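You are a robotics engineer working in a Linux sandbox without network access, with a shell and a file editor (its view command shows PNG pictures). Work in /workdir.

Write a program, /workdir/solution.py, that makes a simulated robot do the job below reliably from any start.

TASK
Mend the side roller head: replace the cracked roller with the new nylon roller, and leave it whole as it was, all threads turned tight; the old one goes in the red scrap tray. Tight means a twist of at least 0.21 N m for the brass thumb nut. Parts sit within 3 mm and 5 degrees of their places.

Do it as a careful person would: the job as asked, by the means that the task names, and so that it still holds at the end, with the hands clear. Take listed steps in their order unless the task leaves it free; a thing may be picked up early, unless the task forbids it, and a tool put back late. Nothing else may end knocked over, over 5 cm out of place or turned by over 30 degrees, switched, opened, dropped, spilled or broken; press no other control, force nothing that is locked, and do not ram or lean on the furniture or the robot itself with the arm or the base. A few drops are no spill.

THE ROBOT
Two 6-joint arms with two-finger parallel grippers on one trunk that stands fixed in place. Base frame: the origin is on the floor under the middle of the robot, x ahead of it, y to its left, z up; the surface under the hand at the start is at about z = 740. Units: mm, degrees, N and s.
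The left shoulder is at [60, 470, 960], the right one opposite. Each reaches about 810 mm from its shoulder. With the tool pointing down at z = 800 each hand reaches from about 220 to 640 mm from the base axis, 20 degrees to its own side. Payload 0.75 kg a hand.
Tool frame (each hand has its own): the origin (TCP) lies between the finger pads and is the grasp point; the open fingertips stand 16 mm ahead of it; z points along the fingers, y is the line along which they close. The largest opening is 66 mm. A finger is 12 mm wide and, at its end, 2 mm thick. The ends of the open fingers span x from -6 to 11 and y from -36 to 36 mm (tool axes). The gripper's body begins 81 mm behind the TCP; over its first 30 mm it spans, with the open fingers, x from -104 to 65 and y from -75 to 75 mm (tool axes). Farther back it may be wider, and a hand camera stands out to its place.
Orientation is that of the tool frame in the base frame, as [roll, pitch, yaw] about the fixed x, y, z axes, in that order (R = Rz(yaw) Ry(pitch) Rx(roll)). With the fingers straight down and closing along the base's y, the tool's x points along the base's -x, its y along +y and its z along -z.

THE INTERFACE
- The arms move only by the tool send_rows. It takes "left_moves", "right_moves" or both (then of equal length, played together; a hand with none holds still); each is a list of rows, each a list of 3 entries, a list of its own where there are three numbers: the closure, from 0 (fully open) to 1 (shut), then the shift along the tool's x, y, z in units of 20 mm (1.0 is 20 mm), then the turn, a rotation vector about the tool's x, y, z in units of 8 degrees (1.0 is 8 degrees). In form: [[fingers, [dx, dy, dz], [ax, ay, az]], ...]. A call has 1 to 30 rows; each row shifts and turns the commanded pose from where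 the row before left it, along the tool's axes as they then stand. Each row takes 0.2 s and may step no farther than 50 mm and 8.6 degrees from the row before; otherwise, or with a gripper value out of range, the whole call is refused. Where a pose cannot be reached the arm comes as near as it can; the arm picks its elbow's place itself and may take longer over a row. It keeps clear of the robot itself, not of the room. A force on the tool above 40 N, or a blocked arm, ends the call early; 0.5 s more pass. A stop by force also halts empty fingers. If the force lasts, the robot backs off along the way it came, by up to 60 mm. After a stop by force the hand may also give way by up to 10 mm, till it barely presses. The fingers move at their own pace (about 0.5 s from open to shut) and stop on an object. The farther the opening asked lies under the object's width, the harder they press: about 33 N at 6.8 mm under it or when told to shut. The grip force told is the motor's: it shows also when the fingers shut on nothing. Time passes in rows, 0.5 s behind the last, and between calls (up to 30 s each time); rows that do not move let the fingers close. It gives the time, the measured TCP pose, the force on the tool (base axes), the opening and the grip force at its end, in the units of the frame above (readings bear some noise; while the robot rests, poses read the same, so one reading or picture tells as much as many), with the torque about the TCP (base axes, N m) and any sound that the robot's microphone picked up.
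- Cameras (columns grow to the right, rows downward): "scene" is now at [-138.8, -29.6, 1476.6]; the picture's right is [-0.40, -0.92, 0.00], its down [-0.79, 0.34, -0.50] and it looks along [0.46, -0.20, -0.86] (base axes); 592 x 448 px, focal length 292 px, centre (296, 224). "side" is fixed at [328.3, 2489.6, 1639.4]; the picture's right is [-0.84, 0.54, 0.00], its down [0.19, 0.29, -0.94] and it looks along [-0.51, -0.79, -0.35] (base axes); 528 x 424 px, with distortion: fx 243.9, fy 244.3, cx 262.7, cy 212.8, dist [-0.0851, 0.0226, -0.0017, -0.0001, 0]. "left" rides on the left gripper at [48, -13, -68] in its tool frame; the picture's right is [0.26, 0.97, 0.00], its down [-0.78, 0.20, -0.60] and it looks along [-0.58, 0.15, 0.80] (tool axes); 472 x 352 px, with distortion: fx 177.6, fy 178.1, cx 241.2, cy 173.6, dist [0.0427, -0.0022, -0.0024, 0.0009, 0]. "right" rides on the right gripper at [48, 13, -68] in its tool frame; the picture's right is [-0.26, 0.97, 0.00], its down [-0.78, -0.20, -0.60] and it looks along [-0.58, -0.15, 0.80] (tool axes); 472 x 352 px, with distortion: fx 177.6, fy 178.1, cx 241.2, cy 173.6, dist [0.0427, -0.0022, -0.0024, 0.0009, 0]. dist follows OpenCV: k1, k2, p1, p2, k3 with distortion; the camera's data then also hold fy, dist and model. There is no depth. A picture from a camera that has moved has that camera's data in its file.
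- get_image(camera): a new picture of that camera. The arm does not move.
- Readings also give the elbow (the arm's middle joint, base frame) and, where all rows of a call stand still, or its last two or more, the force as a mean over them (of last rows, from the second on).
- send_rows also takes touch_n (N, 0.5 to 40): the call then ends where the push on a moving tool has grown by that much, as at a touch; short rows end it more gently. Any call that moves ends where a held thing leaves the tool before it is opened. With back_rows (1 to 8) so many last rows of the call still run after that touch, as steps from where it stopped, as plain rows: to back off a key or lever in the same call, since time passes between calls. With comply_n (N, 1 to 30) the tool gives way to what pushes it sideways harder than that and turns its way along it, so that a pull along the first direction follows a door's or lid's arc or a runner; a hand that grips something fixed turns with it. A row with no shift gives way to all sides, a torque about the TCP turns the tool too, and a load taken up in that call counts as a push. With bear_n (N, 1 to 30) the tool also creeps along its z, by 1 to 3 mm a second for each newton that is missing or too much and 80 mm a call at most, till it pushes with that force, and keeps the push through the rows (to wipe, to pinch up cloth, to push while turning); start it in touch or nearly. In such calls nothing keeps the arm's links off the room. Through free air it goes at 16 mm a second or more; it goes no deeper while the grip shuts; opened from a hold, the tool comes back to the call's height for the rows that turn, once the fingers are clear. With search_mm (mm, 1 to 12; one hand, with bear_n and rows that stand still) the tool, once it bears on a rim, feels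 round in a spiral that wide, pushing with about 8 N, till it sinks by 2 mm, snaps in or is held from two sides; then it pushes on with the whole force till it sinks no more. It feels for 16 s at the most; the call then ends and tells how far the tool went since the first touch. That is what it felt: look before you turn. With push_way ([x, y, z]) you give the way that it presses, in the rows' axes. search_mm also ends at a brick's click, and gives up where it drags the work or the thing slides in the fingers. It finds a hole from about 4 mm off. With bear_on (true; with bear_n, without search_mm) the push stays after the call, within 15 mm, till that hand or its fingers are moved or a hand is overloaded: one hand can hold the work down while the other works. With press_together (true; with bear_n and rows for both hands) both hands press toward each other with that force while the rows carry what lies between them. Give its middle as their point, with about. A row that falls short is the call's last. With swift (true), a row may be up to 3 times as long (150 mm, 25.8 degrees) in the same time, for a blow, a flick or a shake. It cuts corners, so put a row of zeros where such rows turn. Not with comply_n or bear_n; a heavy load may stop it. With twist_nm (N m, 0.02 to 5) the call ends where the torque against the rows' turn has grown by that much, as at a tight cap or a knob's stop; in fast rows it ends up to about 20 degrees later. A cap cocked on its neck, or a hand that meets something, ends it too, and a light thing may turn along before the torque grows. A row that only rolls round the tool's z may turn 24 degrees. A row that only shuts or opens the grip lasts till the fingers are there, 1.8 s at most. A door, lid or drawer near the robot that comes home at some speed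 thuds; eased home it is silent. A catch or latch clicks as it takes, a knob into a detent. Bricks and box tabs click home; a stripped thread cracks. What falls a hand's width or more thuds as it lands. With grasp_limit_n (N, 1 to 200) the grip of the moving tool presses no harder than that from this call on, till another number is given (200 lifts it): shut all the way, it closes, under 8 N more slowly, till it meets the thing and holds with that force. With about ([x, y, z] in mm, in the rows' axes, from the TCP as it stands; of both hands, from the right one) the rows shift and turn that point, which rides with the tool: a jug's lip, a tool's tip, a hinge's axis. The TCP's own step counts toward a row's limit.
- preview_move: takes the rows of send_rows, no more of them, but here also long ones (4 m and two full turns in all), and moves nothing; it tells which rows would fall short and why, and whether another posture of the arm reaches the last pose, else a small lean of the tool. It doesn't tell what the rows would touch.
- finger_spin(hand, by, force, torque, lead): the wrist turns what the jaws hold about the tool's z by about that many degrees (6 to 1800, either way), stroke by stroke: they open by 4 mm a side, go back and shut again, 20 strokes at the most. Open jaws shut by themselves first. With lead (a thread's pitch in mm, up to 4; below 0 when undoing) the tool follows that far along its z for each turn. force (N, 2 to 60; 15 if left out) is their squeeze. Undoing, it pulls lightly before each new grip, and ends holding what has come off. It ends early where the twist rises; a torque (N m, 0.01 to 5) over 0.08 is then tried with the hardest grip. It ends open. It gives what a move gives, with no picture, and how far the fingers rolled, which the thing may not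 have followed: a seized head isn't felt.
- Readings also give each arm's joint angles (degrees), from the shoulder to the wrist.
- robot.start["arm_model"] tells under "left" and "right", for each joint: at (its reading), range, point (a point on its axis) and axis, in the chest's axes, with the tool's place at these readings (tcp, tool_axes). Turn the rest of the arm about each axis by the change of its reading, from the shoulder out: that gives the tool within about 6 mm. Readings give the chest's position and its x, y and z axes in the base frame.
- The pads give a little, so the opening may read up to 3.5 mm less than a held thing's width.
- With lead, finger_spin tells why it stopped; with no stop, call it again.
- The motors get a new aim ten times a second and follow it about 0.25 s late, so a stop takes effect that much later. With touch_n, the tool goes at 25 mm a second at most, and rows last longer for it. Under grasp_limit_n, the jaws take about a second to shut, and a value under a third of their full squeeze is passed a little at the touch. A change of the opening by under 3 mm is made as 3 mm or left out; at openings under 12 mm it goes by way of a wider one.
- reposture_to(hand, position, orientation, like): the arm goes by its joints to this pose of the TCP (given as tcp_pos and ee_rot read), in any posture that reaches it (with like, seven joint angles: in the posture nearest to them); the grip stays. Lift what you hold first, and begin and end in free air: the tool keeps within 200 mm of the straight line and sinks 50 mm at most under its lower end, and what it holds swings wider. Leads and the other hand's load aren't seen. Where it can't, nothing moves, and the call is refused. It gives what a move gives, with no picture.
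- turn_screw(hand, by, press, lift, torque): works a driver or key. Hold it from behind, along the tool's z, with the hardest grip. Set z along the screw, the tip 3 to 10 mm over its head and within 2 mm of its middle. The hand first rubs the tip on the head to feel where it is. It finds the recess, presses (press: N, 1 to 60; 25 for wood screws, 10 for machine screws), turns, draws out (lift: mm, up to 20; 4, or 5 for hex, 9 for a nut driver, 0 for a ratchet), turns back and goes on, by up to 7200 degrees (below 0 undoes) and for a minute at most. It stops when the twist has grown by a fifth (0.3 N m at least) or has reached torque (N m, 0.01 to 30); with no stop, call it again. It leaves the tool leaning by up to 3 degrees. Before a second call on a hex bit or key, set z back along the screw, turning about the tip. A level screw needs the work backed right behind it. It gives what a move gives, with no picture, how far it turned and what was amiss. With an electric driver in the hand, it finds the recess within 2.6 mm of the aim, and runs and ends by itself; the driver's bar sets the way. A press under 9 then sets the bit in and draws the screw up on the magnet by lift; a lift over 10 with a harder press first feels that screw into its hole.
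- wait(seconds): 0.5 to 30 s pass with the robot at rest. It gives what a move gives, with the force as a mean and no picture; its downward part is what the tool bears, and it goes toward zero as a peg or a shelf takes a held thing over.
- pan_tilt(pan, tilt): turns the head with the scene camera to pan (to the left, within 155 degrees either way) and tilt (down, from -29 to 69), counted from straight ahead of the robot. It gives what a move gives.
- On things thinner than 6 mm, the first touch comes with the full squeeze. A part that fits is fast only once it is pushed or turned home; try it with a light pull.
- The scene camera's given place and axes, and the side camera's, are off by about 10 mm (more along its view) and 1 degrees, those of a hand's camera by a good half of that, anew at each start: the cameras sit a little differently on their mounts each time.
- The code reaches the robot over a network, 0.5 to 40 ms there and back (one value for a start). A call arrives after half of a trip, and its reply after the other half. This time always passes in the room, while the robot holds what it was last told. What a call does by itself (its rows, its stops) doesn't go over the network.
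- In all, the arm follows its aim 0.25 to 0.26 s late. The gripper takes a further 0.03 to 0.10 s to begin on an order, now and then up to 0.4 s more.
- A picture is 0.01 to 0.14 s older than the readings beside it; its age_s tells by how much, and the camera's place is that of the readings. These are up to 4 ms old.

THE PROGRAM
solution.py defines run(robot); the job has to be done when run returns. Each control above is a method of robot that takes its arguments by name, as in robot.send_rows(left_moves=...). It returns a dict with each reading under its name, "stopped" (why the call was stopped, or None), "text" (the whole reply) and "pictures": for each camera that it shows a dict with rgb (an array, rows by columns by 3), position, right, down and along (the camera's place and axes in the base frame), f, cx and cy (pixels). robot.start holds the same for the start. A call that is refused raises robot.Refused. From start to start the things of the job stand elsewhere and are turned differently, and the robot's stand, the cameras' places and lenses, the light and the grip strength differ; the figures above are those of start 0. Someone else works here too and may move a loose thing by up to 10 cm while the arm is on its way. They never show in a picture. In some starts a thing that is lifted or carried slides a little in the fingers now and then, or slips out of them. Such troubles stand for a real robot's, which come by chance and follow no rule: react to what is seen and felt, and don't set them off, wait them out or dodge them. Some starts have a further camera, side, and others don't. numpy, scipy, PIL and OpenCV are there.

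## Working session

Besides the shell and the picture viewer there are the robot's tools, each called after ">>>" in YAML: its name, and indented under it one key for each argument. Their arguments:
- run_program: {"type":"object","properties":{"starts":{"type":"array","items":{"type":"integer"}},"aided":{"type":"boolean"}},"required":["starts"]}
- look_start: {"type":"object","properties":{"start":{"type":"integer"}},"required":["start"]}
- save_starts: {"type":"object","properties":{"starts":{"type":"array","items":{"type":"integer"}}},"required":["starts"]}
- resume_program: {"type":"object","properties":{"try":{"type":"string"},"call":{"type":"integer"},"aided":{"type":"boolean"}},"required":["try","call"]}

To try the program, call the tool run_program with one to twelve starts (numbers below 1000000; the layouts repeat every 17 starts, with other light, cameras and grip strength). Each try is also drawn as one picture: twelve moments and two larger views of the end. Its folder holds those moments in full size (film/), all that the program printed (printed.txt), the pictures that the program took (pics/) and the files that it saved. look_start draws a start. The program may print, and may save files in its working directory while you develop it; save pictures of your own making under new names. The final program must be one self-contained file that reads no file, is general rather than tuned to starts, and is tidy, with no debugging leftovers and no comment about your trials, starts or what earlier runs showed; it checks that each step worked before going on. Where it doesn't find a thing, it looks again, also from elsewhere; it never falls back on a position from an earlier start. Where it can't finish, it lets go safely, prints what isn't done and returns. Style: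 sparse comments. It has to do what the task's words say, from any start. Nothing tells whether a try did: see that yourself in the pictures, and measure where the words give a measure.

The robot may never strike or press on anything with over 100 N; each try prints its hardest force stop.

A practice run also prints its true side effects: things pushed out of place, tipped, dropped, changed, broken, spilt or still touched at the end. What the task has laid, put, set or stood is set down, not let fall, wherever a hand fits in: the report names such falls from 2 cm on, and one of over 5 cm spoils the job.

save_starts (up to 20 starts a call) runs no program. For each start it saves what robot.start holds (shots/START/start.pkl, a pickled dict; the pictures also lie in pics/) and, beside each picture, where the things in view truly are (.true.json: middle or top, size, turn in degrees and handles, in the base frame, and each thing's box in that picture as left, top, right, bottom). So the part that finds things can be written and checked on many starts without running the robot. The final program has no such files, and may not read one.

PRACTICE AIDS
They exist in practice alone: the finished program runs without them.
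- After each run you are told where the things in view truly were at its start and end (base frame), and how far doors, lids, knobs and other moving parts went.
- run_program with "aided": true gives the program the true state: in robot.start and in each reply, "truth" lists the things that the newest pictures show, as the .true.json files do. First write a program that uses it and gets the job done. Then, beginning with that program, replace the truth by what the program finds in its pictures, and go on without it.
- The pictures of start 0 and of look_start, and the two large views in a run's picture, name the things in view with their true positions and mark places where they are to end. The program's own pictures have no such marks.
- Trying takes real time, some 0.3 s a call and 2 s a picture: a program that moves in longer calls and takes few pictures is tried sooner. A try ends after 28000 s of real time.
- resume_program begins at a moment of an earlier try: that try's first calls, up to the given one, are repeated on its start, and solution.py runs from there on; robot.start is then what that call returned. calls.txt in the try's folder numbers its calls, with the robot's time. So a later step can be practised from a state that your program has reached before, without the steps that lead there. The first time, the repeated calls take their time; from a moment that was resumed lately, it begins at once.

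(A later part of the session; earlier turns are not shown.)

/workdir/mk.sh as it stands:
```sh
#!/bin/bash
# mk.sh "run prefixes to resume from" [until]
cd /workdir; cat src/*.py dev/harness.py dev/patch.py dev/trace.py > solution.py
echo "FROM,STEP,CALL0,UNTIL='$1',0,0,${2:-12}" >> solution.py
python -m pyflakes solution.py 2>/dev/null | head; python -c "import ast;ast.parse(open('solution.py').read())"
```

```bash
cd /workdir; cat src/a_geo.py
```

```text
"""Replace the cracked roller of the side roller head.

Units are mm and degrees. Places are kept in the head's frame: its origin lies on the bench under
the middle post, y runs along the row of posts, z points up. The arms read their own pose only
roughly, so each one keeps a model of its errors and corrects it from its hand camera.
"""
from itertools import combinations, product

import cv2
import numpy as np
from scipy.ndimage import map_coordinates

UP = np.array([0., 0., 1.])
BENCH_Z = 740.


class Failed(Exception):
    """A step has not worked."""


# ---------------------------------------------------------------- geometry

def rot(v):
    return cv2.Rodrigues(np.radians(np.array(v, float)))[0]


def rotvec(R):
    s = np.array([R[2, 1] - R[1, 2], R[0, 2] - R[2, 0], R[1, 0] - R[0, 1]]) / 2
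    angle = np.arctan2(np.linalg.norm(s), (np.trace(R) - 1) / 2)
    return np.degrees(angle * unit(s) if angle < 3.1 else cv2.Rodrigues(R)[0].ravel())


def frame(R=np.eye(3), p=(0, 0, 0)):
    T = np.eye(4)
    T[:3, :3], T[:3, 3] = R, p
    return T


def shift(x=0., y=0., z=0.):
    return frame(p=(x, y, z))


def yawed(angle):
    return frame(rot([0, 0, angle]))


def bearing(v):
    return np.degrees(np.arctan2(v[1], v[0]))


def wrapped(angle, period=360):
    return (angle + period / 2) % period - period / 2


def apart(A, B):
    return np.hypot(*(A - B)[:2, 3])


def upright(T):
    return shift(*T[:3, 3]) @ yawed(bearing(T[:, 0]))


def inv(T):
    return frame(T[:3, :3].T, -T[:3, :3].T @ T[:3, 3])


def apply(T, points):
    return np.asarray(points, float) @ T[:3, :3].T + T[:3, 3]


def unit(v):
    return v / np.maximum(np.linalg.norm(v, axis=-1, keepdims=True), 1e-12)


def twist(x):
    return frame(rot(x[3:]), x[:3])


def untwist(T):
    return np.r_[T[:3, 3], rotvec(T[:3, :3])]


def turn_about(point, v):
    R = rot(v)
    return frame(R, point - R @ point)


def gap(A, B):
    """Shift and turn from pose A to pose B, in the axes that both are given in."""
    return np.r_[B[:3, 3] - A[:3, 3], rotvec(B[:3, :3] @ A[:3, :3].T)]


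def nudge(T, d):
    return frame(rot(d[3:]) @ T[:3, :3], T[:3, 3] + d[:3])


def from_axes(axes, p):
    U, _, V = np.linalg.svd(np.array(axes, float).T)
    return frame(U @ V, p)


def tilt(T):
    return np.degrees(np.arccos(np.clip(T[2, 2], -1, 1)))


def spread(*sigmas):
    return np.diag(np.square(np.array(sigmas, float)))


# ---------------------------------------------------------------- shapes

def circle(r, z):
    a = np.linspace(0, 2 * np.pi, int(np.clip(np.pi * r, 20, 72)), endpoint=False)
    return np.c_[r * np.cos(a), r * np.sin(a), z + 0 * a], np.c_[-np.sin(a), np.cos(a), 0 * a]


class Box:
    def __init__(self, lo, hi, holes=()):
        self.lo, self.hi, self.holes = np.array(lo, float), np.array(hi, float), holes
        self.profile = np.array([(hi[0], lo[2]), (hi[0], hi[2])], float)

    def outline(self, eye):
        """Points and tangents of the edges that face the eye."""
        points, tangents = [], []
        for x, r in self.holes:
            p, t = circle(r, self.hi[2])
            points.append(p + [x, 0, 0])
            tangents.append(t)
        for a in range(3):
            b, c = (a + 1) % 3, (a + 2) % 3
            n = max(1, int((self.hi[a] - self.lo[a]) / 3))
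            for pb, sb in ((self.lo[b], -1), (self.hi[b], 1)):
                for pc, sc in ((self.lo[c], -1), (self.hi[c], 1)):
                    if (eye[b] - pb) * sb > 0 or (eye[c] - pc) * sc > 0:
                        p = np.empty((n, 3))
                        p[:, a] = self.lo[a] + (np.arange(n) + .5) / n * (self.hi[a] - self.lo[a])
                        p[:, b], p[:, c] = pb, pc
                        points.append(p)
                        tangents.append(np.tile(np.eye(3)[a], (n, 1)))
        return np.vstack(points), np.vstack(tangents)

    def hit(self, eye, rays, shrink):
        """Distance at which each ray enters the shape."""
        rays = np.where(abs(rays) < 1e-9, 1e-9, rays)
        a, b = (self.lo + shrink - eye) / rays, (self.hi - shrink - eye) / rays
        near, far = np.minimum(a, b).max(1), np.maximum(a, b).min(1)
        return np.where((near < far) & (near > 0), near, np.inf)

    def distance(self, points):
        return np.linalg.norm(points - np.clip(points, self.lo, self.hi), axis=1)


class Lathe:
    """A turned shape: its profile of (r, z) from the foot up, and the circles that show as edges."""

    def __init__(self, profile, circles):
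        self.profile, self.circles = np.array(profile, float), circles
        r, height = self.profile.max(0)
        self.lo, self.hi = np.array([-r, -r, 0]), np.array([r, r, height])
        self.bands = [(a, b) for a, b in zip(self.profile, self.profile[1:]) if b[1] > a[1]]

    def outline(self, eye):
        parts = [circle(r, z) for r, z in self.circles]
        for (a, b), (c, d) in zip([(np.zeros(2), self.profile[0])] + self.bands, self.bands):
            if np.allclose(b, c) and tuple(b) not in self.circles:
                p, t = circle(*b)
                out = unit(p * [1, 1, 0])
                faces = [((out * e[1] - UP * e[0]) * (eye - p)).sum(1) > 0 for e in (b - a, d - c)]
                parts.append((p[faces[0] != faces[1]], t[faces[0] != faces[1]]))
        far, way = np.hypot(eye[0], eye[1]), np.arctan2(eye[1], eye[0])
        for a, b in self.bands:
            e = unit(b - a)
            cos = (e[1] * a[0] - e[0] * (a[1] - eye[2])) / (e[1] * far + 1e-9)
            if abs(cos) < 1:
                n = max(1, int(np.linalg.norm(b - a) / 2))
                r, z = (a + (np.arange(n)[:, None] + .5) / n * (b - a)).T
                for angle in (way + np.arccos(cos), way - np.arccos(cos)):
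                    out = np.array([np.cos(angle), np.sin(angle), 0])
                    parts.append((r[:, None] * out + z[:, None] * UP, np.tile(e[0] * out + e[1] * UP, (n, 1))))
        return np.vstack([p for p, _ in parts]), np.vstack([t for _, t in parts])

    def hit(self, eye, rays, shrink):
        best = np.full(len(rays), np.inf)
        dz = np.where(abs(rays[:, 2]) < 1e-6, 1e-6, rays[:, 2])
        for a, b in self.bands:
            k = (b[0] - a[0]) / (b[1] - a[1])
            r = a[0] - shrink + k * (eye[2] - a[1])
            ends = [(z - eye[2]) / dz for z in (a[1] + shrink * (k == 0), b[1] - shrink * (k == 0))]
            t0, t1 = np.minimum(*ends), np.maximum(*ends)
            A = rays[:, 0] ** 2 + rays[:, 1] ** 2 - (k * dz) ** 2 + 1e-12
            B = rays[:, :2] @ eye[:2] - r * k * dz
            C = eye[:2] @ eye[:2] - r * r
            root = (-B - np.sqrt(np.maximum(B * B - A * C, 0))) / A
            through_wall = np.where((B * B > A * C) & (root >= t0) & (root <= t1), root, np.inf)
            t = np.where(A * t0 * t0 + 2 * B * t0 + C < 0, t0, through_wall)
            best = np.minimum(best, np.where(t > 0, t, np.inf))
        return best

    def distance(self, points):
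        out = np.hypot(points[:, 0], points[:, 1]) - self.hi[0]
        return np.hypot(np.maximum(out, 0), points[:, 2] - np.clip(points[:, 2], 0, self.hi[2]))


def lying(shape, angle):
    """The pose of a shape tipped over by the angle: its middle above the origin, its lowest point at z = 0."""
    R = rot([0, angle, 0])
    return frame(R, [-R[0, 2] * shape.hi[2] / 2, 0, (shape.profile @ [abs(R[2, 0]), -R[2, 2]]).max()])


def middle(shape, pose):
    return apply(pose, (shape.lo + shape.hi) / 2)


def clearance(points, bodies):
    return min(shape.distance(apply(inv(pose), points)).min() for shape, pose in bodies)


POSTS = {-85: 119, 0: 105, 85: 119}
BASE = Box((-42, -130, 0), (42, 130, 16))
BAR = Box((-110, -14, 0), (110, 14, 12), [(x, 4.6) for x in POSTS])
NUT = Lathe([(7, 0), (7, 5), (14.6, 5), (14.6, 16)], [(4.3, 0), (14.6, 5), (14.6, 16), (4.3, 16)])
STEEL = Lathe([(19.2, 0), (19.2, 16), (22.9, 16), (22.9, 28)], [(8, 0), (19.2, 0), (22.9, 16), (22.9, 28), (8, 28)])
NYLON = Lathe([(28, 0), (28, 12), (26.9, 15), (24.4, 20), (21.8, 25), (20.6, 30), (20, 35), (19.6, 40)],
              [(8, 0), (28, 0), (19.6, 40), (8, 40)])
AXLES = [(Lathe([(14, 16), (14, 24), (7.5, 24), (7.5, 91.5), (6, 93), (4, 93), (4, top - 1.6), (2.8, top - .4)],
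                [(14, 24), (2.8, top - .4)]), shift(0, y)) for y, top in POSTS.items()]
```

```bash
cd /workdir; cat src/b_see.py; ls runs | tail -15; ls runs/041_start102
```

```text
# ---------------------------------------------------------------- pictures

def finger_edges(width):
    """The straight edges of both fingers in the tool frame: [finger, edge, end, xyz]."""
    inner, outer = np.array([-1.65, -.07, 16]), np.array([8.05, 1.99, 16])
    a, b = np.array([-.372, .103, -1]), np.array([.197, .433, -1])
    edges = np.array([(inner + 45 * a, inner + 1.5 * a), ((-.2, -.06, 16), (6.6, 0, 16)),
                      (outer + 1.5 * b, outer + 22 * b)]) + [0, width / 2, 0]
    return np.array([edges * [1, -1, 1], edges])


class View:
    def __init__(self, picture, width):
        self.rgb, self.width = picture['rgb'], width
        self.read = from_axes([picture[k] for k in ('right', 'down', 'along')], picture['position'])
        self.focal = np.array([picture['f'], picture.get('fy', picture['f'])])
        self.centre = np.array([picture['cx'], picture['cy']])
        self.lens = np.array(picture.get('dist', np.zeros(5)), float)
        self.image = cv2.GaussianBlur(self.rgb.astype(np.float32), (0, 0), .7)
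        soft = cv2.GaussianBlur(self.image, (0, 0), 1.2)
        self.gx, self.gy = cv2.Sobel(soft, -1, 1, 0) / 8, cv2.Sobel(soft, -1, 0, 1) / 8
        self.size = np.array(self.rgb.shape[1::-1])
        self.hidden = np.zeros(self.rgb.shape[:2], bool)

    def distort(self, x):
        k1, k2, p1, p2, k3 = self.lens
        a, b = x[..., 0], x[..., 1]
        r2 = np.minimum(a * a + b * b, 6)
        g = 1 + r2 * (k1 + r2 * (k2 + r2 * k3))
        return np.stack([a * g + 2 * p1 * a * b + p2 * (r2 + 2 * a * a),
                         b * g + 2 * p2 * a * b + p1 * (r2 + 2 * b * b)], -1)

    def pixels(self, points):
        return self.distort(points[..., :2] / np.maximum(points[..., 2:], 1e-3)) * self.focal + self.centre

    def rays(self, uv):
        x = goal = (np.asarray(uv, float) - self.centre) / self.focal
        for _ in range(8):
            x = x + goal - self.distort(x)
        return unit(np.concatenate([x, np.ones_like(x[..., :1])], -1))

    def colours(self, uv):
        return np.stack([map_coordinates(self.image[..., c], [uv[..., 1], uv[..., 0]], order=1, mode='nearest')
                         for c in range(3)], -1)

    def index(self, uv):
        u = np.clip(np.round(uv), 0, self.size - 1).astype(int)
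        return u[..., 1], u[..., 0]

    def inside(self, uv):
        return ((uv > 3) & (uv < self.size - 4)).all(-1)

    def shows(self, uv):
        return self.inside(uv) & ~self.hidden[self.index(uv)]

    def hide_fingers(self, mount):
        mask = np.zeros(self.hidden.shape, np.uint8)
        t = np.linspace(0, 1, 20)[:, None]
        for side, ((a1, a0), _, (b0, b1)) in zip((-1, 1), finger_edges(self.width)):
            rim = np.vstack([b0 + (2.6 - 2.675 * t) * (b1 - b0), a0 + (1.735 * t - .035) * (a1 - a0)])
            uv = self.pixels(apply(inv(mount), rim))
            far = [uv[-1] + 3 * (uv[-1] - uv[-6]), [uv[0, 0] + side * 900, 1500], uv[0] + 8 * (uv[0] - uv[6])]
            cv2.fillPoly(mask, [np.clip(np.vstack([uv, far]), -5000, 5000).round().astype(np.int32)], 1)
        self.hidden = cv2.dilate(mask, np.ones((7, 7), np.uint8)) > 0

    def edges_near(self, uv, normals, reach):
        """Offset along each normal to the likeliest edge, and that edge's strength."""
        s = np.arange(-reach - 1.5, reach + 1.51, .5)
        line = self.colours(uv[:, None] + s[:, None] * normals[:, None])
        d, s = np.linalg.norm(line[:, 2:] - line[:, :-2], axis=2), s[2:-2]
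        peaks = (d[:, 1:-1] >= d[:, :-2]) & (d[:, 1:-1] > d[:, 2:])
        score = np.where(peaks, np.sqrt(d[:, 1:-1]) * np.exp(-.5 * (s / reach) ** 2), 0)
        i, j = np.arange(len(uv)), score.argmax(1)
        a, b, c = d[i, j], d[i, j + 1], d[i, j + 2]
        fine = .25 * np.clip((a - c) / np.minimum(a - 2 * b + c, -1e-6), -1, 1)
        return s[j] + fine, np.where(peaks.any(1), b, 0)

    def best_slide(self, uv, normals, reach):
        """The shift of an outline, in pixels, that lays it best on the picture's edges, and how well."""
        steps = np.arange(-reach, reach + 1, 2)
        slides = np.stack(np.meshgrid(steps, steps), -1).reshape(-1, 2)
        keep = slice(None, None, 1 + len(uv) // 150)
        at, nx, ny = self.index(uv[keep] + slides[:, None]), normals[keep, :1], normals[keep, 1:]
        gx, gy = self.gx[at], self.gy[at]
        across, along = np.linalg.norm(gx * nx + gy * ny, axis=2), np.linalg.norm(gx * ny - gy * nx, axis=2)
        score = (np.clip(across - along, 0, 5) * ~self.hidden[at]).mean(1)
        return slides[score.argmax()], score.max()

    def on_plane(self, T, uv, z):
        """Where the pixels' rays meet the height z of a frame whose pose in the camera is T."""
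        eye, rays = inv(T)[:3, 3], self.rays(uv) @ T[:3, :3]
        return eye + rays * (z - eye[2]) / np.minimum(rays[..., 2:], -1e-3)

    def blobs(self, test, least):
        """The pixels of each patch whose colour passes the test, largest first."""
        mask = test(*self.image.transpose(2, 0, 1) + 5) & ~self.hidden
        n, labels, stats, _ = cv2.connectedComponentsWithStats(mask.astype(np.uint8))
        large = sorted((i for i in range(1, n) if stats[i, 4] >= least), key=lambda i: -stats[i, 4])
        return [np.argwhere(labels == i)[:, ::-1] for i in large]

    def lines(self):
        """The ends of the picture's long straight edges."""
        edges = cv2.Canny(self.image.astype(np.uint8), 20, 50) * ~self.hidden
        found = cv2.HoughLinesP(edges, 1, np.pi / 360, 25, minLineLength=30, maxLineGap=5)
        return [] if found is None else found.reshape(-1, 2, 2)


def silhouette(T, bodies):
    """Points and tangents, in the camera, of the edges that bodies (shape, pose) in frame T show."""
    placed = [(shape, T @ pose) for shape, pose in bodies]
    lines = [(shape.outline(inv(pose)[:3, 3]), pose) for shape, pose in placed]
    edges = np.vstack([np.c_[apply(pose, p), t @ pose[:3, :3].T] for (p, t), pose in lines])
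    return edges[~covered(edges[:, :3], placed)]


def outline(view, T, bodies, covers=()):
    """The bodies' edge points that the picture shows, with their pixels and normals.

    Covers (shape, pose in the camera) only hide."""
    edges = silhouette(T, bodies)
    points = edges[:, :3]
    keep = (points[:, 2] > .45 * np.linalg.norm(points, axis=1)) & view.shows(view.pixels(points))
    points, tangents = np.hsplit(edges[keep & ~covered(points, covers)], 2)
    uv = view.pixels(points)
    t = unit(view.pixels(points + .05 * tangents) - uv)
    return apply(inv(T), points), uv, np.c_[-t[:, 1], t[:, 0]]


def covered(points, placed):
    far, hidden = np.linalg.norm(points, axis=1), np.zeros(len(points), bool)
    for shape, pose in placed:
        hidden |= shape.hit(inv(pose)[:3, 3], unit(points) @ pose[:3, :3], .3) < far - .3
    return hidden


def slopes(view, T, points, normals):
    """How far each edge point moves along its normal for a unit twist of its frame."""
    uv = view.pixels(apply(T, points))
    return np.stack([((view.pixels(apply(T @ twist(d), points)) - uv) * normals).sum(1) * 100
                     for d in np.eye(6) / 100], 1)


class Fit:
    """A pose fitted to a picture's edges, from a guess T whose own twist has covariance cov."""

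    def __init__(self, view, T, cov, bodies, covers=(), slide=0, reaches=(6, 4, 3, 2, 2)):
        self.x, self.T, self.cov, self.quality, self.count = np.zeros(6), T, cov, 0., 0
        self.uv = self.agrees = None
        prior = np.linalg.inv(cov)
        for reach in ((0,) if slide else ()) + reaches:
            points, uv, normals = outline(view, self.T, bodies, covers)
            if len(uv) < 25:
                self.quality = 0.
                return
            if reach:
                offset, strength = view.edges_near(uv, normals, reach)
            else:
                offset, strength = normals @ view.best_slide(uv, normals, slide)[0], np.full(len(uv), 15.)
            J, step, scale = slopes(view, self.T, points, normals), np.zeros(6), reach or 6
            for n in range(8):
                miss = (offset - J @ step) / (scale / (4 if n > 1 else 2)) if reach else 0
                weight = np.clip(strength / 15, 0, 1) / (1 + miss ** 2) ** 2 / (scale / 2) ** 2
                info = J.T @ (J * weight[:, None]) + prior
                step = np.linalg.solve(info, J.T @ (weight * offset) - prior @ self.x)
            self.T = self.T @ twist(step)
            self.x = untwist(inv(T) @ self.T)
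        self.cov, self.count = np.linalg.inv(info), len(uv)
        self.uv, self.agrees = uv, (abs(offset - J @ step) < .8) & (strength > 5)
        self.quality, self.evidence = self.agrees.mean(), (self.agrees * np.minimum(strength, 60) - 5).sum()
        self.surprise = np.sqrt(self.x @ prior @ self.x)


def find_mount(views, given):
    """The camera's true pose in the tool frame, from the dark fingers at several openings."""
    t = np.linspace(0, 1, 25)[:, None, None, None]

    def edge_points(view, mount):
        edges = finger_edges(view.width)
        points = edges[:, :, 0] + t * (edges[:, :, 1] - edges[:, :, 0])
        uv = view.pixels(apply(inv(mount), points))
        d = unit(uv[-1] - uv[0]) * [[[1]], [[-1]]]
        normals = np.broadcast_to(np.stack([-d[..., 1], d[..., 0]], -1), uv.shape)
        keep = view.inside(uv)
        keep[np.arange(25) % 4 > 0, :, 1] = False
        return points[keep], uv[keep], normals[keep]

    grid = np.mgrid[-12:12.1:1.2, -12:12.1:1.2, -18:22:2.5].reshape(3, -1).T
    score = 0
    for view in views:
        points, _, normals = edge_points(view, given)
        uv = view.pixels(apply(inv(given), points) - grid[:, None])
        light = np.log(view.image.mean(2) + 15)
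        score += np.clip(light[view.index(uv + 3 * normals)] - light[view.index(uv - 3 * normals)], 0, .5).mean(1)
    mount = given @ frame(p=grid[score.argmax()])
    for reach in (6, 4, 3, 2, 2):
        J, offset, strength = [], [], []
        for view in views:
            points, uv, normals = edge_points(view, mount)
            o, s = view.edges_near(uv, normals, reach)
            at = uv + o[:, None] * normals
            outward = view.colours(at + 1.5 * normals).sum(1) > view.colours(at - 1.5 * normals).sum(1)
            J.append(slopes(view, inv(mount), points, normals))
            offset.append(o)
            strength.append(s * outward)
        J, offset, strength, step = np.vstack(J), np.concatenate(offset), np.concatenate(strength), np.zeros(6)
        for _ in range(10):
            weight = np.clip(strength / 25, 0, 1) / (1 + ((offset - J @ step) / (reach / 4)) ** 2) ** 2
            step = np.linalg.solve(J.T @ (J * weight[:, None]) + .05 * np.eye(6), J.T @ (weight * offset))
        mount = inv(twist(step)) @ mount
    return twist([0, .15, 0, 0, -.25, .12]) @ mount, np.mean((abs(offset - J @ step) < .5) & (strength > 5))


def tints(view, uv):
    """The colours inside an outline, against the picture's cast and the brightness around the outline."""
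    hull = cv2.convexHull(uv.astype(np.float32))[:, 0]
    centre = (hull.max(0) + hull.min(0)) / 2
    cast = np.median(view.image[~view.hidden], 0) + 5
    around = np.median(view.colours(hull + 7 * unit(hull - centre))) + 5
    inside = np.vstack([centre + share * (hull - centre) for share in (.55, .7, .85)])
    return (view.colours(inside) + 5) / (cast / cast.mean() * around)


def sweep(view, T, shape, nodes, covers, most=16):
    """The likeliest poses of a shape: its outline is slid over the picture around each of the nodes."""
    found = []
    for node in nodes:
        point = middle(shape, node)
        seen = apply(T, point)
        if seen[2] < .5 * np.linalg.norm(seen) or not view.shows(view.pixels(seen)):
            continue
        bodies = [(shape, shift())]
        _, uv, normals = outline(view, T @ node, bodies, covers)
        if len(uv) > .4 * len(silhouette(T @ node, bodies)):
            slide, score = view.best_slide(uv, normals, int(30 * view.focal[0] / seen[2]) + 1)
            found.append((score, shift(*view.on_plane(T, view.pixels(seen) + slide, point[2]) - point) @ node))
    best = []
    for _, pose in sorted(found, key=lambda entry: -entry[0]):
        if len(best) < most and all(np.linalg.norm(middle(shape, pose - other)) > 15 for other in best):
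            best.append(pose)
    return best
040_start52
040_start53
040_start74
041_start102
041_start103
041_start104
041_start105
041_start106
041_start107
041_start108
041_start109
041_start110
041_start111
041_start112
041_start113
calls.txt
film
film.png
pics
printed.txt
solution.py
```

```bash
cd /workdir; cp -r src tmp/src_041; for s in 102 106 111; do echo == $s; cat runs/041_start$s/printed.txt; grep -n -i -E "left the tool|thud|slip|sound" runs/041_start$s/calls.txt | cut -c1-260 | head -20; done; head -5 runs/041_start102/calls.txt | cut -c1-400; ls runs/041_start102/pics | head; ls runs/041_start102/film
```

```text
== 102
Stopped because the steel roller lies where no hand can take it. Not done: refit the steel roller; refit the tie bar; refit and tighten the right thumb nut; refit and tighten the left thumb nut.
== 106
Stopped because there is no room on the bench for the steel roller. Not done: take off the steel roller; put the cracked roller in the scrap tray; fit the new roller; refit the steel roller; refit the tie bar; refit and tighten the right thumb nut; refit and tighten the left thumb nut.
== 111
Stopped because the tie bar does not come to stand within reach. Not done: take off the tie bar; take off the steel roller; put the cracked roller in the scrap tray; fit the new roller; refit the steel roller; refit the tie bar; refit and tighten the right thumb nut; refit and tighten the left thumb nut.
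1 3.0 s send_rows
2 4.3 s send_rows
3 4.3 s get_image
4 5.5 s send_rows
5 5.5 s get_image
000_left.json
000_left.png
000_right.json
000_right.png
000_scene.json
000_scene.png
000_side.json
000_side.png
003_left.json
003_left.png
00_0s.png
01_23s.png
02_77s.png
03_103s.png
04_135s.png
05_169s.png
06_213s.png
07_266s.png
08_330s.png
09_410s.png
10_538s.png
11_662s.png
```

```bash
cd /workdir; cat dev/harness.py dev/patch.py dev/trace.py; cat dev/t.sh; cat dev/vs.py; cat tmp/tp.py; cat tmp/lib2.py; cat dev/ed.py
```

```text
# ================= development harness =================
import sys, time, pickle, traceback
np.set_printoptions(precision=2, suppress=True, linewidth=220)
LOG = []
T0 = time.time()


class Proxy:
    def __init__(s, robot):
        s._r = robot; s.start = robot.start; s.Refused = robot.Refused; s.n = 0; s.t = robot.start.get('time_s', 0); s.truth = None
        LOG.append(('start', {}, robot.start))

    def __getattr__(s, name):
        def f(**k):
            r = getattr(s._r, name)(**k); s.n += 1; s.t = r.get('time_s', s.t); s.truth = r.get('truth') or s.truth
            LOG.append((name, k, r)); return r
        return f


def dump(view, name, uv=None, agrees=None, scale=2):
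    img = cv2.resize(view.rgb, None, fx=scale, fy=scale, interpolation=cv2.INTER_CUBIC)
    if uv is not None:
        for i, (u, v) in enumerate(uv):
            ok = agrees is None or agrees[i]
            cv2.circle(img, (int(round((u + .5) * scale - .5)), int(round((v + .5) * scale - .5))), 1, (0, 255, 0) if ok else (255, 0, 0), -1)
    cv2.imwrite(name + '.jpg', img[..., ::-1])


def say(*a):
    print(f'[{ROBOT.n} t={ROBOT.t:.0f} r={time.time() - T0:.0f}]', *a, flush=True)


def wrap(robot, body):
    global ROBOT
    ROBOT = Proxy(robot); old = sys.stdout; sys.stdout = open('out.txt', 'w')
    try:
        body(ROBOT)
    except Exception:
        traceback.print_exc(file=sys.stdout); print(traceback.format_exc()[-300:], file=old)
    finally:
        sys.stdout.flush(); sys.stdout = old
        pickle.dump(LOG, open('log.pkl', 'wb'))
def patch_job(job):
    for p in job.parts + job.nylons + job.steels + job.nuts + [job.bar]:
        ref = thumb_nut('', 85) if p.shape is NUT else tie_bar() if p.shape is BAR else steel_roller(0) if p.shape is STEEL else nylon_roller(0)
        for k in ('belt', 'side', 'opening', 'tips', 'width'): setattr(p, k, getattr(ref, k))
    for p in job.steels: p.looks = dark
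    if hasattr(job, 'new') and job.new not in job.parts: job.parts.append(job.new)
    return job


# ================= development tracing =================
import os, functools
DEPTH=[0]; FITS=[]
def short(x):
    if isinstance(x,Arm): return x.side[0].upper()
    if isinstance(x,Part): return x.name
    if callable(x): return x.__name__
    if isinstance(x,View): return 'view'+('' if getattr(x,'anchored',0) else '(free)')
    if isinstance(x,np.ndarray) and x.shape==(4,4): return str(np.round(x[:3,3],1))
    if isinstance(x,np.ndarray): return 'array'
    if isinstance(x,(float,np.floating)): return f'{x:.2f}'
    if isinstance(x,(tuple,list)): return '('+' '.join(short(y) for y in x[:3])+')'
    return str(x)
def state(arm):
    P=arm.pose(); s=f'tcp{P[:3,3].round(1)} w{arm.width}'
    if arm.load:
        Q=P@arm.held; s+=f' load{Q[:3,3].round(1)} tilt{rotvec(Q[:3,:3]@upright(Q)[:3,:3].T)[:2].round(1)}'+(f' yaw{bearing(Q[:,0]):.2f}' if arm.load.shape is BAR else '')
    return s+f" F{arm.reply[arm.side+'_ft_force']} tw{arm.twist_felt():.2f}"
def truth_of(part,arm):
    t=ROBOT.truth or []; t=t if isinstance(t,list) else t['things']
    key='brass' if part.shape is NUT else 'bar' if part.shape is BAR else 'steel' if part.shape is STEEL else 'crack' if 'crack' in part.name else 'nylon'
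    c=[(apply(inv(arm.head),a['centre']),a.get('tilt',0)) for a in t if key in a['name'] and 'centre' in a]
    return ' '.join(f'{p.round()}t{k:.0f}' for p,k in c if abs(p[0])>12 or k>5 or abs(abs(p[1])-85)>12)
def traced(cls,name,post=None):
    f=getattr(cls,name)
    def g(self,*a,**k):
        DEPTH[0]+=1
        try: r=f(self,*a,**k)
        except Exception as e:
            say(' '*DEPTH[0]+name,*map(short,a),'RAISED',type(e).__name__,e); raise
        finally: DEPTH[0]-=1
        arm=self if isinstance(self,Arm) else next((x for x in a if isinstance(x,Arm)),None)
        say(' '*DEPTH[0]+name,*map(short,a),'->',short(r),*([post(self,a,r)] if post else [state(arm)] if arm else []))
        return r
    setattr(cls,name,g)
_fit=Fit.__init__
def fit_init(self,view,T,cov,bodies,*a,**k):
    _fit(self,view,T,cov,bodies,*a,**k); self.n=len(bodies); view.__dict__.setdefault('fits',[]).append(self)
Fit.__init__=fit_init
def show(view):
    F=[f for f in view.__dict__.get('fits',[]) if f.uv is not None]; G=[f for f in F if f.quality>.5] or F[-1:]
    view.__dict__.setdefault('no',ROBOT.n)
    dump(view,f'v{view.no:03d}',np.vstack([f.uv for f in G]) if G else None,np.concatenate([f.agrees for f in G]) if G else None)
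    new=F[view.__dict__.get('told',0):]; view.told=len(F)
    return ' | '.join(f"{'head' if f.n>1 else 'part'} q{f.quality:.2f} n{f.count} x{f.x.round(1)}" for f in sorted(new,key=lambda f:-f.quality)[:3])
LAST=[None]
traced(Job,'observe',lambda j,a,r:LAST.__setitem__(0,r) or show(r))
traced(Job,'spot',lambda j,a,r:short(a[1].pose)+f' tilt{tilt(a[1].pose):.0f} TRUE '+truth_of(a[1],a[0])+' '+show(LAST[0]))
traced(Job,'sightings',lambda j,a,r:' '.join(f'tilt{tilt(p):.0f}' for p in r[:3])+' TRUE '+truth_of(a[1],a[0])+' '+show(LAST[0]))
for n in 'plain_grip any_grip'.split(): traced(Job,n,lambda j,a,r:'') if n=='any_grip' else None
traced(Job,'pose_on_post',lambda j,a,r:('' if r is None else f'tilt{tilt(r):.1f} ')+show(a[1]))
traced(Job,'find_tray',lambda j,a,r:short(j.tray))
traced(Job,'calibrate',lambda j,a,r:untwist(inv(a[0].given)@a[0].mount))
traced(Job,'find_head',lambda j,a,r:str(untwist(a[0].head))+str(a[0].errors[:6]))
for n in 'find_cracked make_handy pick_up free_hand pull_clear clasp draw_off lower set_down slip_on unscrew screw_down let_go reach_for'.split(): traced(Job,n)
traced(Arm,'glide')
for n in 'stroke tighten'.split(): traced(Strokes,n,lambda s,a,r:state(s.arm))
traced(Job,'colours_around',lambda j,a,r:f'n{len(r)} red{red(*r.T).mean():.2f}')
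_rows=Arm.rows
def rows_(self,rows,**k):
    try: return _rows(self,rows,**k)
    finally:
        r=self.reply; e={a:b for a,b in r.items() if a not in ROBOT.start and a!='truth' and 'mean' not in a and 'allow' not in a and 'so far' not in a}
        e={a:b for a,b in e.items() if not(a.startswith('stopped in') and ('touch_n' in k or 'twist_nm' in k) and 'grew' in b)}
        if e: say('      NOTE',str(e)[:330],state(self) if 'search_mm' in k else '')
Arm.rows=rows_
def save(job,i):
    arms=job.arms
    for a in arms: a.robot=None
    job.robot=None
    import copyreg
    names={id(v):k for k,v in globals().items() if isinstance(v,(Box,Lathe)) or callable(v) and k in('golden','yellowed','grey','white','dark')}
    class P(pickle.Pickler):
        def persistent_id(s,o):
            if isinstance(o,type) and o.__name__ in('Job','Arm','Part'): return o.__name__
            return names.get(id(o))
    P(open(f'job{i}.pkl','wb')).dump(job)
    for a in arms: a.robot=ROBOT
    job.robot=ROBOT; say(f'===== checkpoint {i} call {CALL0+ROBOT.n}')
def restore(path,note=True):
    class U(pickle.Unpickler):
        def persistent_load(s,k): return globals()[k]
    job=U(open('/workdir/runs/'+path,'rb')).load(); job.robot=ROBOT
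    for a in job.arms*note: a.robot=ROBOT; a.note(ROBOT.start)
    return patch_job(job)
def loud(job,step,i):
    def f(*parts):
        try: step(*parts)
        except Failed as e:
            say('FAILED TRY:',e); save(job,f'{i}_{CALL0+ROBOT.n}'); raise
    return f
def pick_checkpoint(robot):
    """Sets FROM, STEP, CALL0; gives the job and whether it resumes in the middle of a step."""
    import glob,re
    global FROM,STEP,CALL0
    best=[]; st=robot.start
    far=lambda r:sum(np.abs(np.array(r[s+'_tcp_pos'])-st[s+'_tcp_pos']).sum() for s in('left','right'))
    dirs=sum([glob.glob('/workdir/runs/'+a+'*') for a in FROM.split()],[])
    for d in dirs:
        for t,i,c in re.findall(r't=(\d+).*checkpoint (\S+) call (\d+)',open(d+'/out.txt').read()):
            if abs(float(t)-st['time_s'])<1.5:
                j=restore(os.path.basename(d)+f'/job{i}.pkl',False)
                best.append((round(sum(np.abs(np.array(a.reply[a.side+'_tcp_pos'])-st[a.side+'_tcp_pos']).sum() for a in j.arms)),-int(i.split('_')[0]),i,os.path.basename(d),int(c)))
    if best and min(best)[0]<6:
        e,_,i,FROM,CALL0=min(best); STEP=-_; say('resuming',FROM,i,CALL0,e)
        return restore(f'{FROM}/job{i}.pkl'),'_' in i
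    for d in dirs:
        out=open(d+'/out.txt').read()
        for n,t in re.findall(r'\[(\d+) t=(\d+).*left the tool',out):
            if abs(float(t)-st['time_s'])<1.5:
                L=pickle.load(open(d+'/log.pkl','rb')); n=int(n)
                if far(L[n][2])>6: continue
                STEP=max(int(i) for i,c in re.findall(r'checkpoint (\d+) call (\d+)',out) if int(c)<n); FROM=os.path.basename(d); CALL0=n
                job=restore(f'{FROM}/job{STEP}.pkl'); side=next(k for k in L[n][1] if k.endswith('_moves'))[:-6]
                arm=job.active=getattr(job,side); arm.closure=L[n][1][side+'_moves'][-1][0]; part=job.steps()[STEP-1][2]
                if 'stroke' not in next((l for l in out.splitlines() if l.startswith(f'[{n} ') and 'RAISED' in l),'stroke'):
                    arm.load,arm.held,part.on_head=part,inv(part.grasp(tilt(arm.pose()@pointing(0)))),False
                say('resuming at a slip',FROM,STEP,n,part.name,state(arm)); return job,True
    raise RuntimeError('no checkpoint')
def body(robot):
    job,broken=pick_checkpoint(robot) if FROM and robot.start['time_s']>0 else (Job(robot),False)
    if STEP==0: save(job,0); job.attempt(loud(job,job.survey,0))
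    for i,(name,step,part) in enumerate(job.steps(),1):
        if i<STEP or i>=UNTIL: continue
        if broken:
            def step(*parts,real=step,first=[1]):
                if first: first.pop(); raise Failed('resumed')
                real(*parts)
        else: save(job,i)
        say('=====',name); job.attempt(loud(job,step,i),part); broken=False
    save(job,UNTIL)
    if UNTIL>=12: job.attempt(job.withdraw); say('ALL DONE')
def run(robot): wrap(robot,body)
#!/bin/bash
# t.sh run from to [width]: trace lines between two calls
awk -v a=$2 -v b=$3 '/^\[/{n=substr($1,2)+0} n>=a&&n<=b' runs/$1/out.txt | sed -E "s/ r=[0-9]+\]/]/; s/the force on the tool changed by as much as was asked[^}]*/touch/; s/; the commanded pose[^}]*//; s/ +/ /g; s/\[ /[/g; s/ \]/]/g" | cut -c1-${4:-200}
import sys,glob,cv2,numpy as np
run=sys.argv[1]; fs=sorted(glob.glob(f'runs/{run}/v*.jpg'))
sel=eval(sys.argv[2]) if len(sys.argv)>2 and sys.argv[2] else None
if sel is not None: fs=[f for f in fs if int(f[-7:-4]) in sel]
cols=int(sys.argv[3]) if len(sys.argv)>3 else 3; sc=float(sys.argv[4]) if len(sys.argv)>4 else .6
ims=[]
for f in fs:
    im=cv2.resize(cv2.imread(f),None,fx=sc,fy=sc,interpolation=cv2.INTER_AREA); cv2.putText(im,f[-7:-4],(4,16),0,.55,(0,255,255),2); ims.append(im)
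while len(ims)%cols: ims.append(ims[0]*0)
cv2.imwrite('tmp/sheet.png',np.vstack([np.hstack(ims[i:i+cols]) for i in range(0,len(ims),cols)]))
exec(open('/workdir/tmp/lib2.py').read())
def chain(job,part,user,verbose=False):
    """simulate make_handy without the robot; gives number of regrasps or the failure"""
    for k in range(5):
        if job.plain_grip(user,part,part.pose): return k
        try: arm,grip=job.any_grip(part)
        except Failed: return f'nogrip{k}'
        if grip[2]: return 'pull'
        g=job.grasp_for(arm,part,part.pose,grip); arm.take_on(part,inv(g)@part.pose)
        place=next(job.free_places(arm,part,[user]),None); held=arm.held; arm.load=None
        if verbose: print('   ',arm.side,grip,'lean in',round(lean_in(held)),'->',None if place is None else (place[:3,3].round(),round(tilt(place))))
        if place is None: return f'noplace{k}'
        ground,att=part.settled(place); part.pose=shift(z=-ground[2,3])@ground@att
    return 'loop'
if __name__=='__main__':
  rng=np.random.default_rng(1)
  for run in ('025_start0','026_start1','021_start2','026_start5','026_start7'):
    for cp,name in ((3,'nut0'),(7,'new'),(8,'steel'),(10,'nut0'),(11,'nut1')):
        try: job=load_job(run,cp)
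        except FileNotFoundError: continue
        part=job.nuts[int(name[3])] if 'nut' in name else getattr(job,name); part.on_head=False; user=job.nearer(part,part.seat); res={}
        t=time.time()
        for i in range(9):
            while True:
                xy=rng.uniform((-230,-250),(60,280)); att=(0,180,part.side)[i%3]
                part.pose=shift(*xy)@yawed(rng.uniform(0,360))@lying(part.shape,att)
                if job.room(user,apply(part.pose,part.hull()),part)>1 and not job.in_tray(part): break
            p0=part.pose; r=chain(job,part,user); res.setdefault(att,[]).append(r if isinstance(r,int) else f'{r}@{xy.round()}')
        print(run[4:],cp,name,f'{(time.time()-t)/9:.1f}s',res,flush=True)
import sys,pickle,types,time,glob,copy
exec(''.join(open(f).read() for f in sorted(glob.glob('/workdir/src/*.py'))))
np.set_printoptions(precision=2,suppress=True,linewidth=200)
sys.path.insert(0,'/workdir/dev')
from sheet import sheet
def load_job(run,i):
    class U(pickle.Unpickler):
        def persistent_load(s,k): return globals()[k]
    return patch_job(U(open(f'/workdir/runs/{run}/job{i}.pkl','rb')).load())
_L={}
exec(open('/workdir/dev/patch.py').read())
def log(run):
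    if run not in _L: _L[run]=pickle.load(open(f'/workdir/runs/{run}/log.pkl','rb'))
    return _L[run]
def view_at(run,n,job):
    L=log(run); name,k,r=L[n]; assert name=='get_image'
    arm=getattr(job,k['camera']); arm.note(next(L[j][2] for j in range(n,-1,-1) if 'left_tcp_pos' in L[j][2]))
    arm.robot=types.SimpleNamespace(get_image=lambda camera:r)
    return arm,arm.look()
def draw(view,uv=None,agrees=None,scale=3,box=None):
    img=cv2.resize(view.rgb,None,fx=scale,fy=scale,interpolation=cv2.INTER_CUBIC)
    if uv is not None:
        for i,(u,v) in enumerate(uv): cv2.circle(img,(int(round((u+.5)*scale-.5)),int(round((v+.5)*scale-.5))),1,(0,255,0) if agrees is None or agrees[i] else (255,0,0),-1)
    if box is not None: img=img[box[1]*scale:box[3]*scale,box[0]*scale:box[2]*scale]
    return np.ascontiguousarray(img)
def sub(path, old, new):
    s=open(path).read(); assert s.count(old)==1, (path, old[:60], s.count(old)); open(path,'w').write(s.replace(old,new))
def between(path, a, b, new):
    s=open(path).read(); i=s.index(a); j=s.index(b,i); open(path,'w').write(s[:i]+new+s[j:])
G='/workdir/src/a_geo.py'; S='/workdir/src/b_see.py'; A='/workdir/src/c_arm.py'; J='/workdir/src/d_job.py'; T='/workdir/dev/trace.py'
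```

View /workdir/runs/041_start102/film.png

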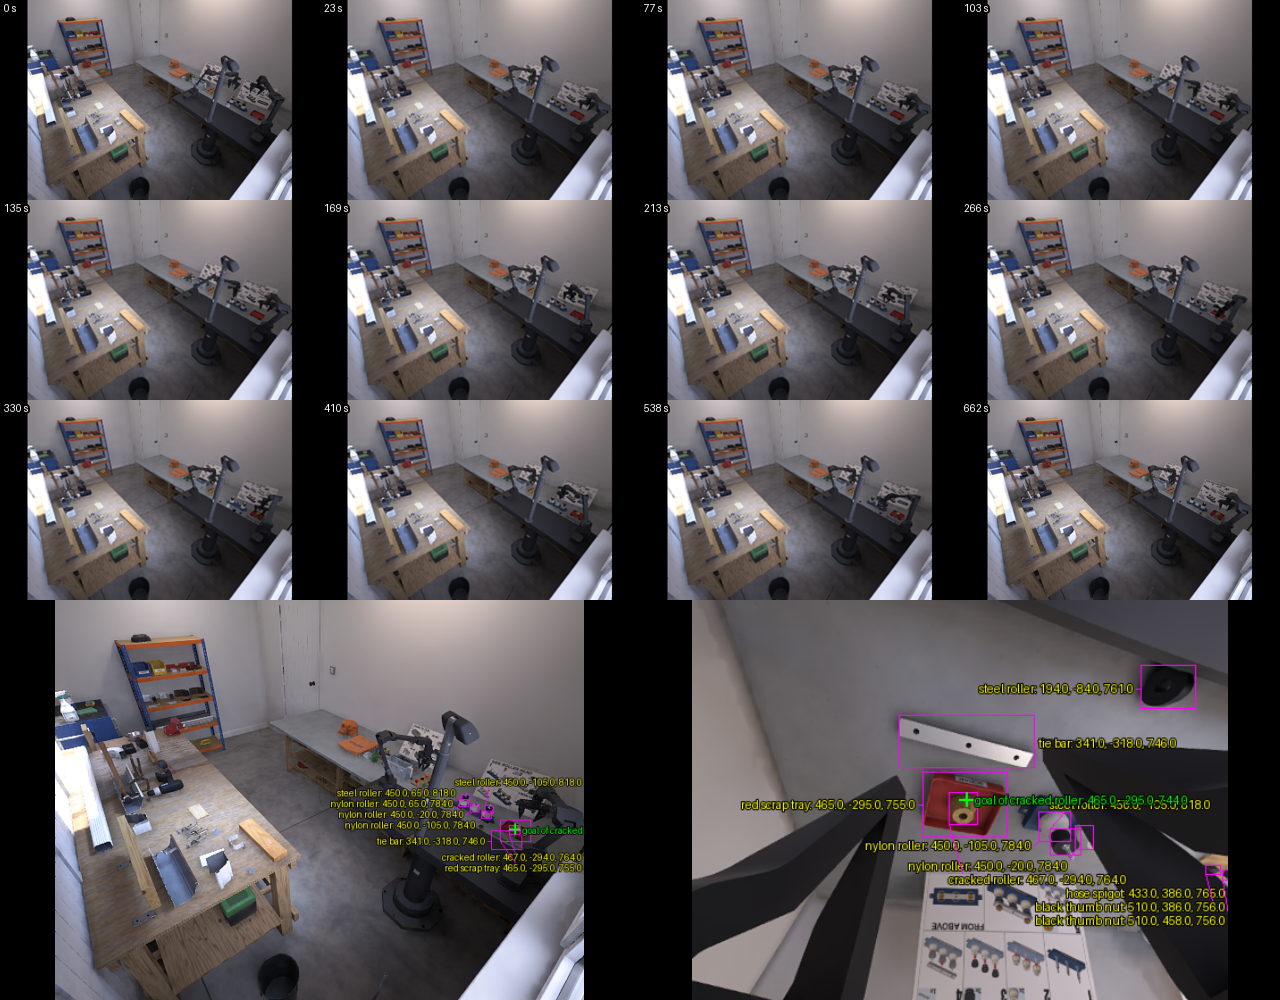

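```bash
cd /workdir; ./mk.sh ""; for s in 102 106 111; do echo == $s; awk '{print $1,$2,$4,$5,$6,$7,$8,$9}' runs/041_start$s/calls.txt | awk 'NF>3' | head; done; tail -3 runs/041_start102/calls.txt
```

```text
== 102
== 106
== 111
282 657.1 s send_rows
283 658.0 s send_rows
284 662.0 s send_rows
```

>>> run_program:
  starts: [102,106,111]
  aided: true

```text
start 102: the program ran to its end; ended at 715 s after 396 calls; force stops 0; side effects: none; picture: runs/042_start102/film.png
truly, at the start (base frame, mm): nylon roller middle [450.0, 65.0, 784.0], turned -90.0 degrees; steel roller middle [450.0, 65.0, 818.0], turned -90.0 degrees; nylon roller middle [344.0, 52.0, 760.0], turned 110.0 degrees; steel roller middle [450.0, -20.0, 818.0], turned -90.0 degrees; nylon roller middle [450.0, -105.0, 784.0], turned -90.0 degrees; steel roller middle [450.0, -105.0, 818.0], turned -90.0 degrees; tie bar middle [450.0, -20.0, 839.0], turned -90.0 degrees; brass thumb nut middle [450.0, 65.0, 853.0], turned -90.0 degrees; brass thumb nut middle [450.0, -105.0, 853.0], turned -90.0 degrees; cracked roller middle [450.0, -20.0, 784.0], turned -90.0 degrees; former scrap top [465.0, -295.0, 744.0], turned -90.0 degrees; red scrap tray middle [465.0, -295.0, 755.0], turned -90.0 degrees
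truly, at the end (base frame, mm): nylon roller middle [450.0, 65.0, 784.0], turned -90.0 degrees; steel roller middle [450.0, 65.0, 818.0], turned -90.0 degrees; nylon roller middle [450.0, -20.0, 784.0], turned 97.0 degrees; steel roller middle [450.0, -20.0, 818.0], turned -30.0 degrees; nylon roller middle [450.0, -105.0, 784.0], turned -90.0 degrees; steel roller middle [450.0, -105.0, 818.0], turned -90.0 degrees; tie bar middle [450.0, -20.0, 839.0], turned -90.0 degrees; brass thumb nut middle [450.0, 65.0, 853.0], turned 113.0 degrees; brass thumb nut middle [450.0, -105.0, 853.0], turned 169.0 degrees; cracked roller middle [467.0, -295.0, 764.0], turned -113.0 degrees; former scrap top [465.0, -295.0, 744.0], turned -90.0 degrees; red scrap tray middle [465.0, -295.0, 755.0], turned -90.0 degrees; float ball middle [573.0, 458.0, 769.0], turned 90.0 degrees

start 106: the program ran to its end; ended at 723 s after 397 calls; force stops 0; side effects: none; picture: runs/042_start106/film.png
truly, at the start (base frame, mm): nylon roller middle [450.0, 65.0, 784.0], turned -90.0 degrees; steel roller middle [450.0, 65.0, 818.0], turned -90.0 degrees; nylon roller middle [471.0, 290.0, 760.0], turned 99.0 degrees; steel roller middle [450.0, -20.0, 818.0], turned -90.0 degrees; nylon roller middle [450.0, -105.0, 784.0], turned -90.0 degrees; steel roller middle [450.0, -105.0, 818.0], turned -90.0 degrees; tie bar middle [450.0, -20.0, 839.0], turned -90.0 degrees; brass thumb nut middle [450.0, -105.0, 853.0], turned -90.0 degrees; cracked roller middle [450.0, -20.0, 784.0], turned -90.0 degrees; former scrap top [465.0, -295.0, 744.0], turned -90.0 degrees; red scrap tray middle [465.0, -295.0, 755.0], turned -90.0 degrees; hose spigot middle [433.0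, 386.0, 765.0], turned -90.0 degrees; roller leaflet middle [730.0, -153.0, 873.0], turned -84.0 degrees; drain plug middle [443.0, 458.0, 765.0], turned -90.0 degrees
truly, at the end (base frame, mm): nylon roller middle [450.0, 65.0, 784.0], turned -90.0 degrees; steel roller middle [450.0, 65.0, 818.0], turned -90.0 degrees; nylon roller middle [450.0, -20.0, 784.0], turned 50.0 degrees; steel roller middle [450.0, -20.0, 818.0], turned -87.0 degrees; nylon roller middle [450.0, -105.0, 784.0], turned -90.0 degrees; steel roller middle [450.0, -105.0, 818.0], turned -90.0 degrees; tie bar middle [449.0, -21.0, 839.0], turned -90.0 degrees; brass thumb nut middle [450.0, 65.0, 853.0], turned 129.0 degrees; brass thumb nut middle [450.0, -105.0, 853.0], turned -166.0 degrees; cracked roller middle [467.0, -295.0, 764.0], turned -114.0 degrees; former scrap top [465.0, -295.0, 744.0], turned -90.0 degrees; red scrap tray middle [465.0, -295.0, 755.0], turned -90.0 degrees

start 111: the program ran to its end; ended at 727 s after 408 calls; force stops 0; side effects: none; picture: runs/042_start111/film.png
truly, at the start (base frame, mm): nylon roller middle [450.0, 65.0, 784.0], turned -90.0 degrees; steel roller middle [450.0, 65.0, 818.0], turned -90.0 degrees; nylon roller middle [483.0, 229.0, 760.0], turned -70.0 degrees; steel roller middle [450.0, -20.0, 818.0], turned -90.0 degrees; nylon roller middle [450.0, -105.0, 784.0], turned -90.0 degrees; steel roller middle [450.0, -105.0, 818.0], turned -90.0 degrees; tie bar middle [450.0, -20.0, 839.0], turned -90.0 degrees; brass thumb nut middle [450.0, 65.0, 853.0], turned -90.0 degrees; brass thumb nut middle [450.0, -105.0, 853.0], turned -90.0 degrees; cracked roller middle [450.0, -20.0, 784.0],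 turned -90.0 degrees; former scrap top [465.0, -295.0, 744.0], turned -90.0 degrees; red scrap tray middle [465.0, -295.0, 755.0], turned -90.0 degrees; roller leaflet middle [663.0, 23.0, 873.0], turned -86.0 degrees; hose spigot middle [433.0, 386.0, 765.0], turned -90.0 degrees
truly, at the end (base frame, mm): nylon roller middle [450.0, 65.0, 784.0], turned -90.0 degrees; steel roller middle [450.0, 65.0, 818.0], turned -90.0 degrees; nylon roller middle [450.0, -20.0, 784.0], turned -116.0 degrees; steel roller middle [450.0, -20.0, 818.0], turned -86.0 degrees; nylon roller middle [450.0, -105.0, 784.0], turned -90.0 degrees; steel roller middle [450.0, -105.0, 818.0], turned -90.0 degrees; tie bar middle [451.0, -19.0, 839.0], turned -90.0 degrees; brass thumb nut middle [450.0, 65.0, 853.0], turned 138.0 degrees; cracked roller middle [467.0, -294.0, 764.0], turned -114.0 degrees; former scrap top [465.0, -295.0, 744.0], turned -90.0 degrees; red scrap tray middle [465.0, -295.0, 755.0], turned -90.0 degrees
```

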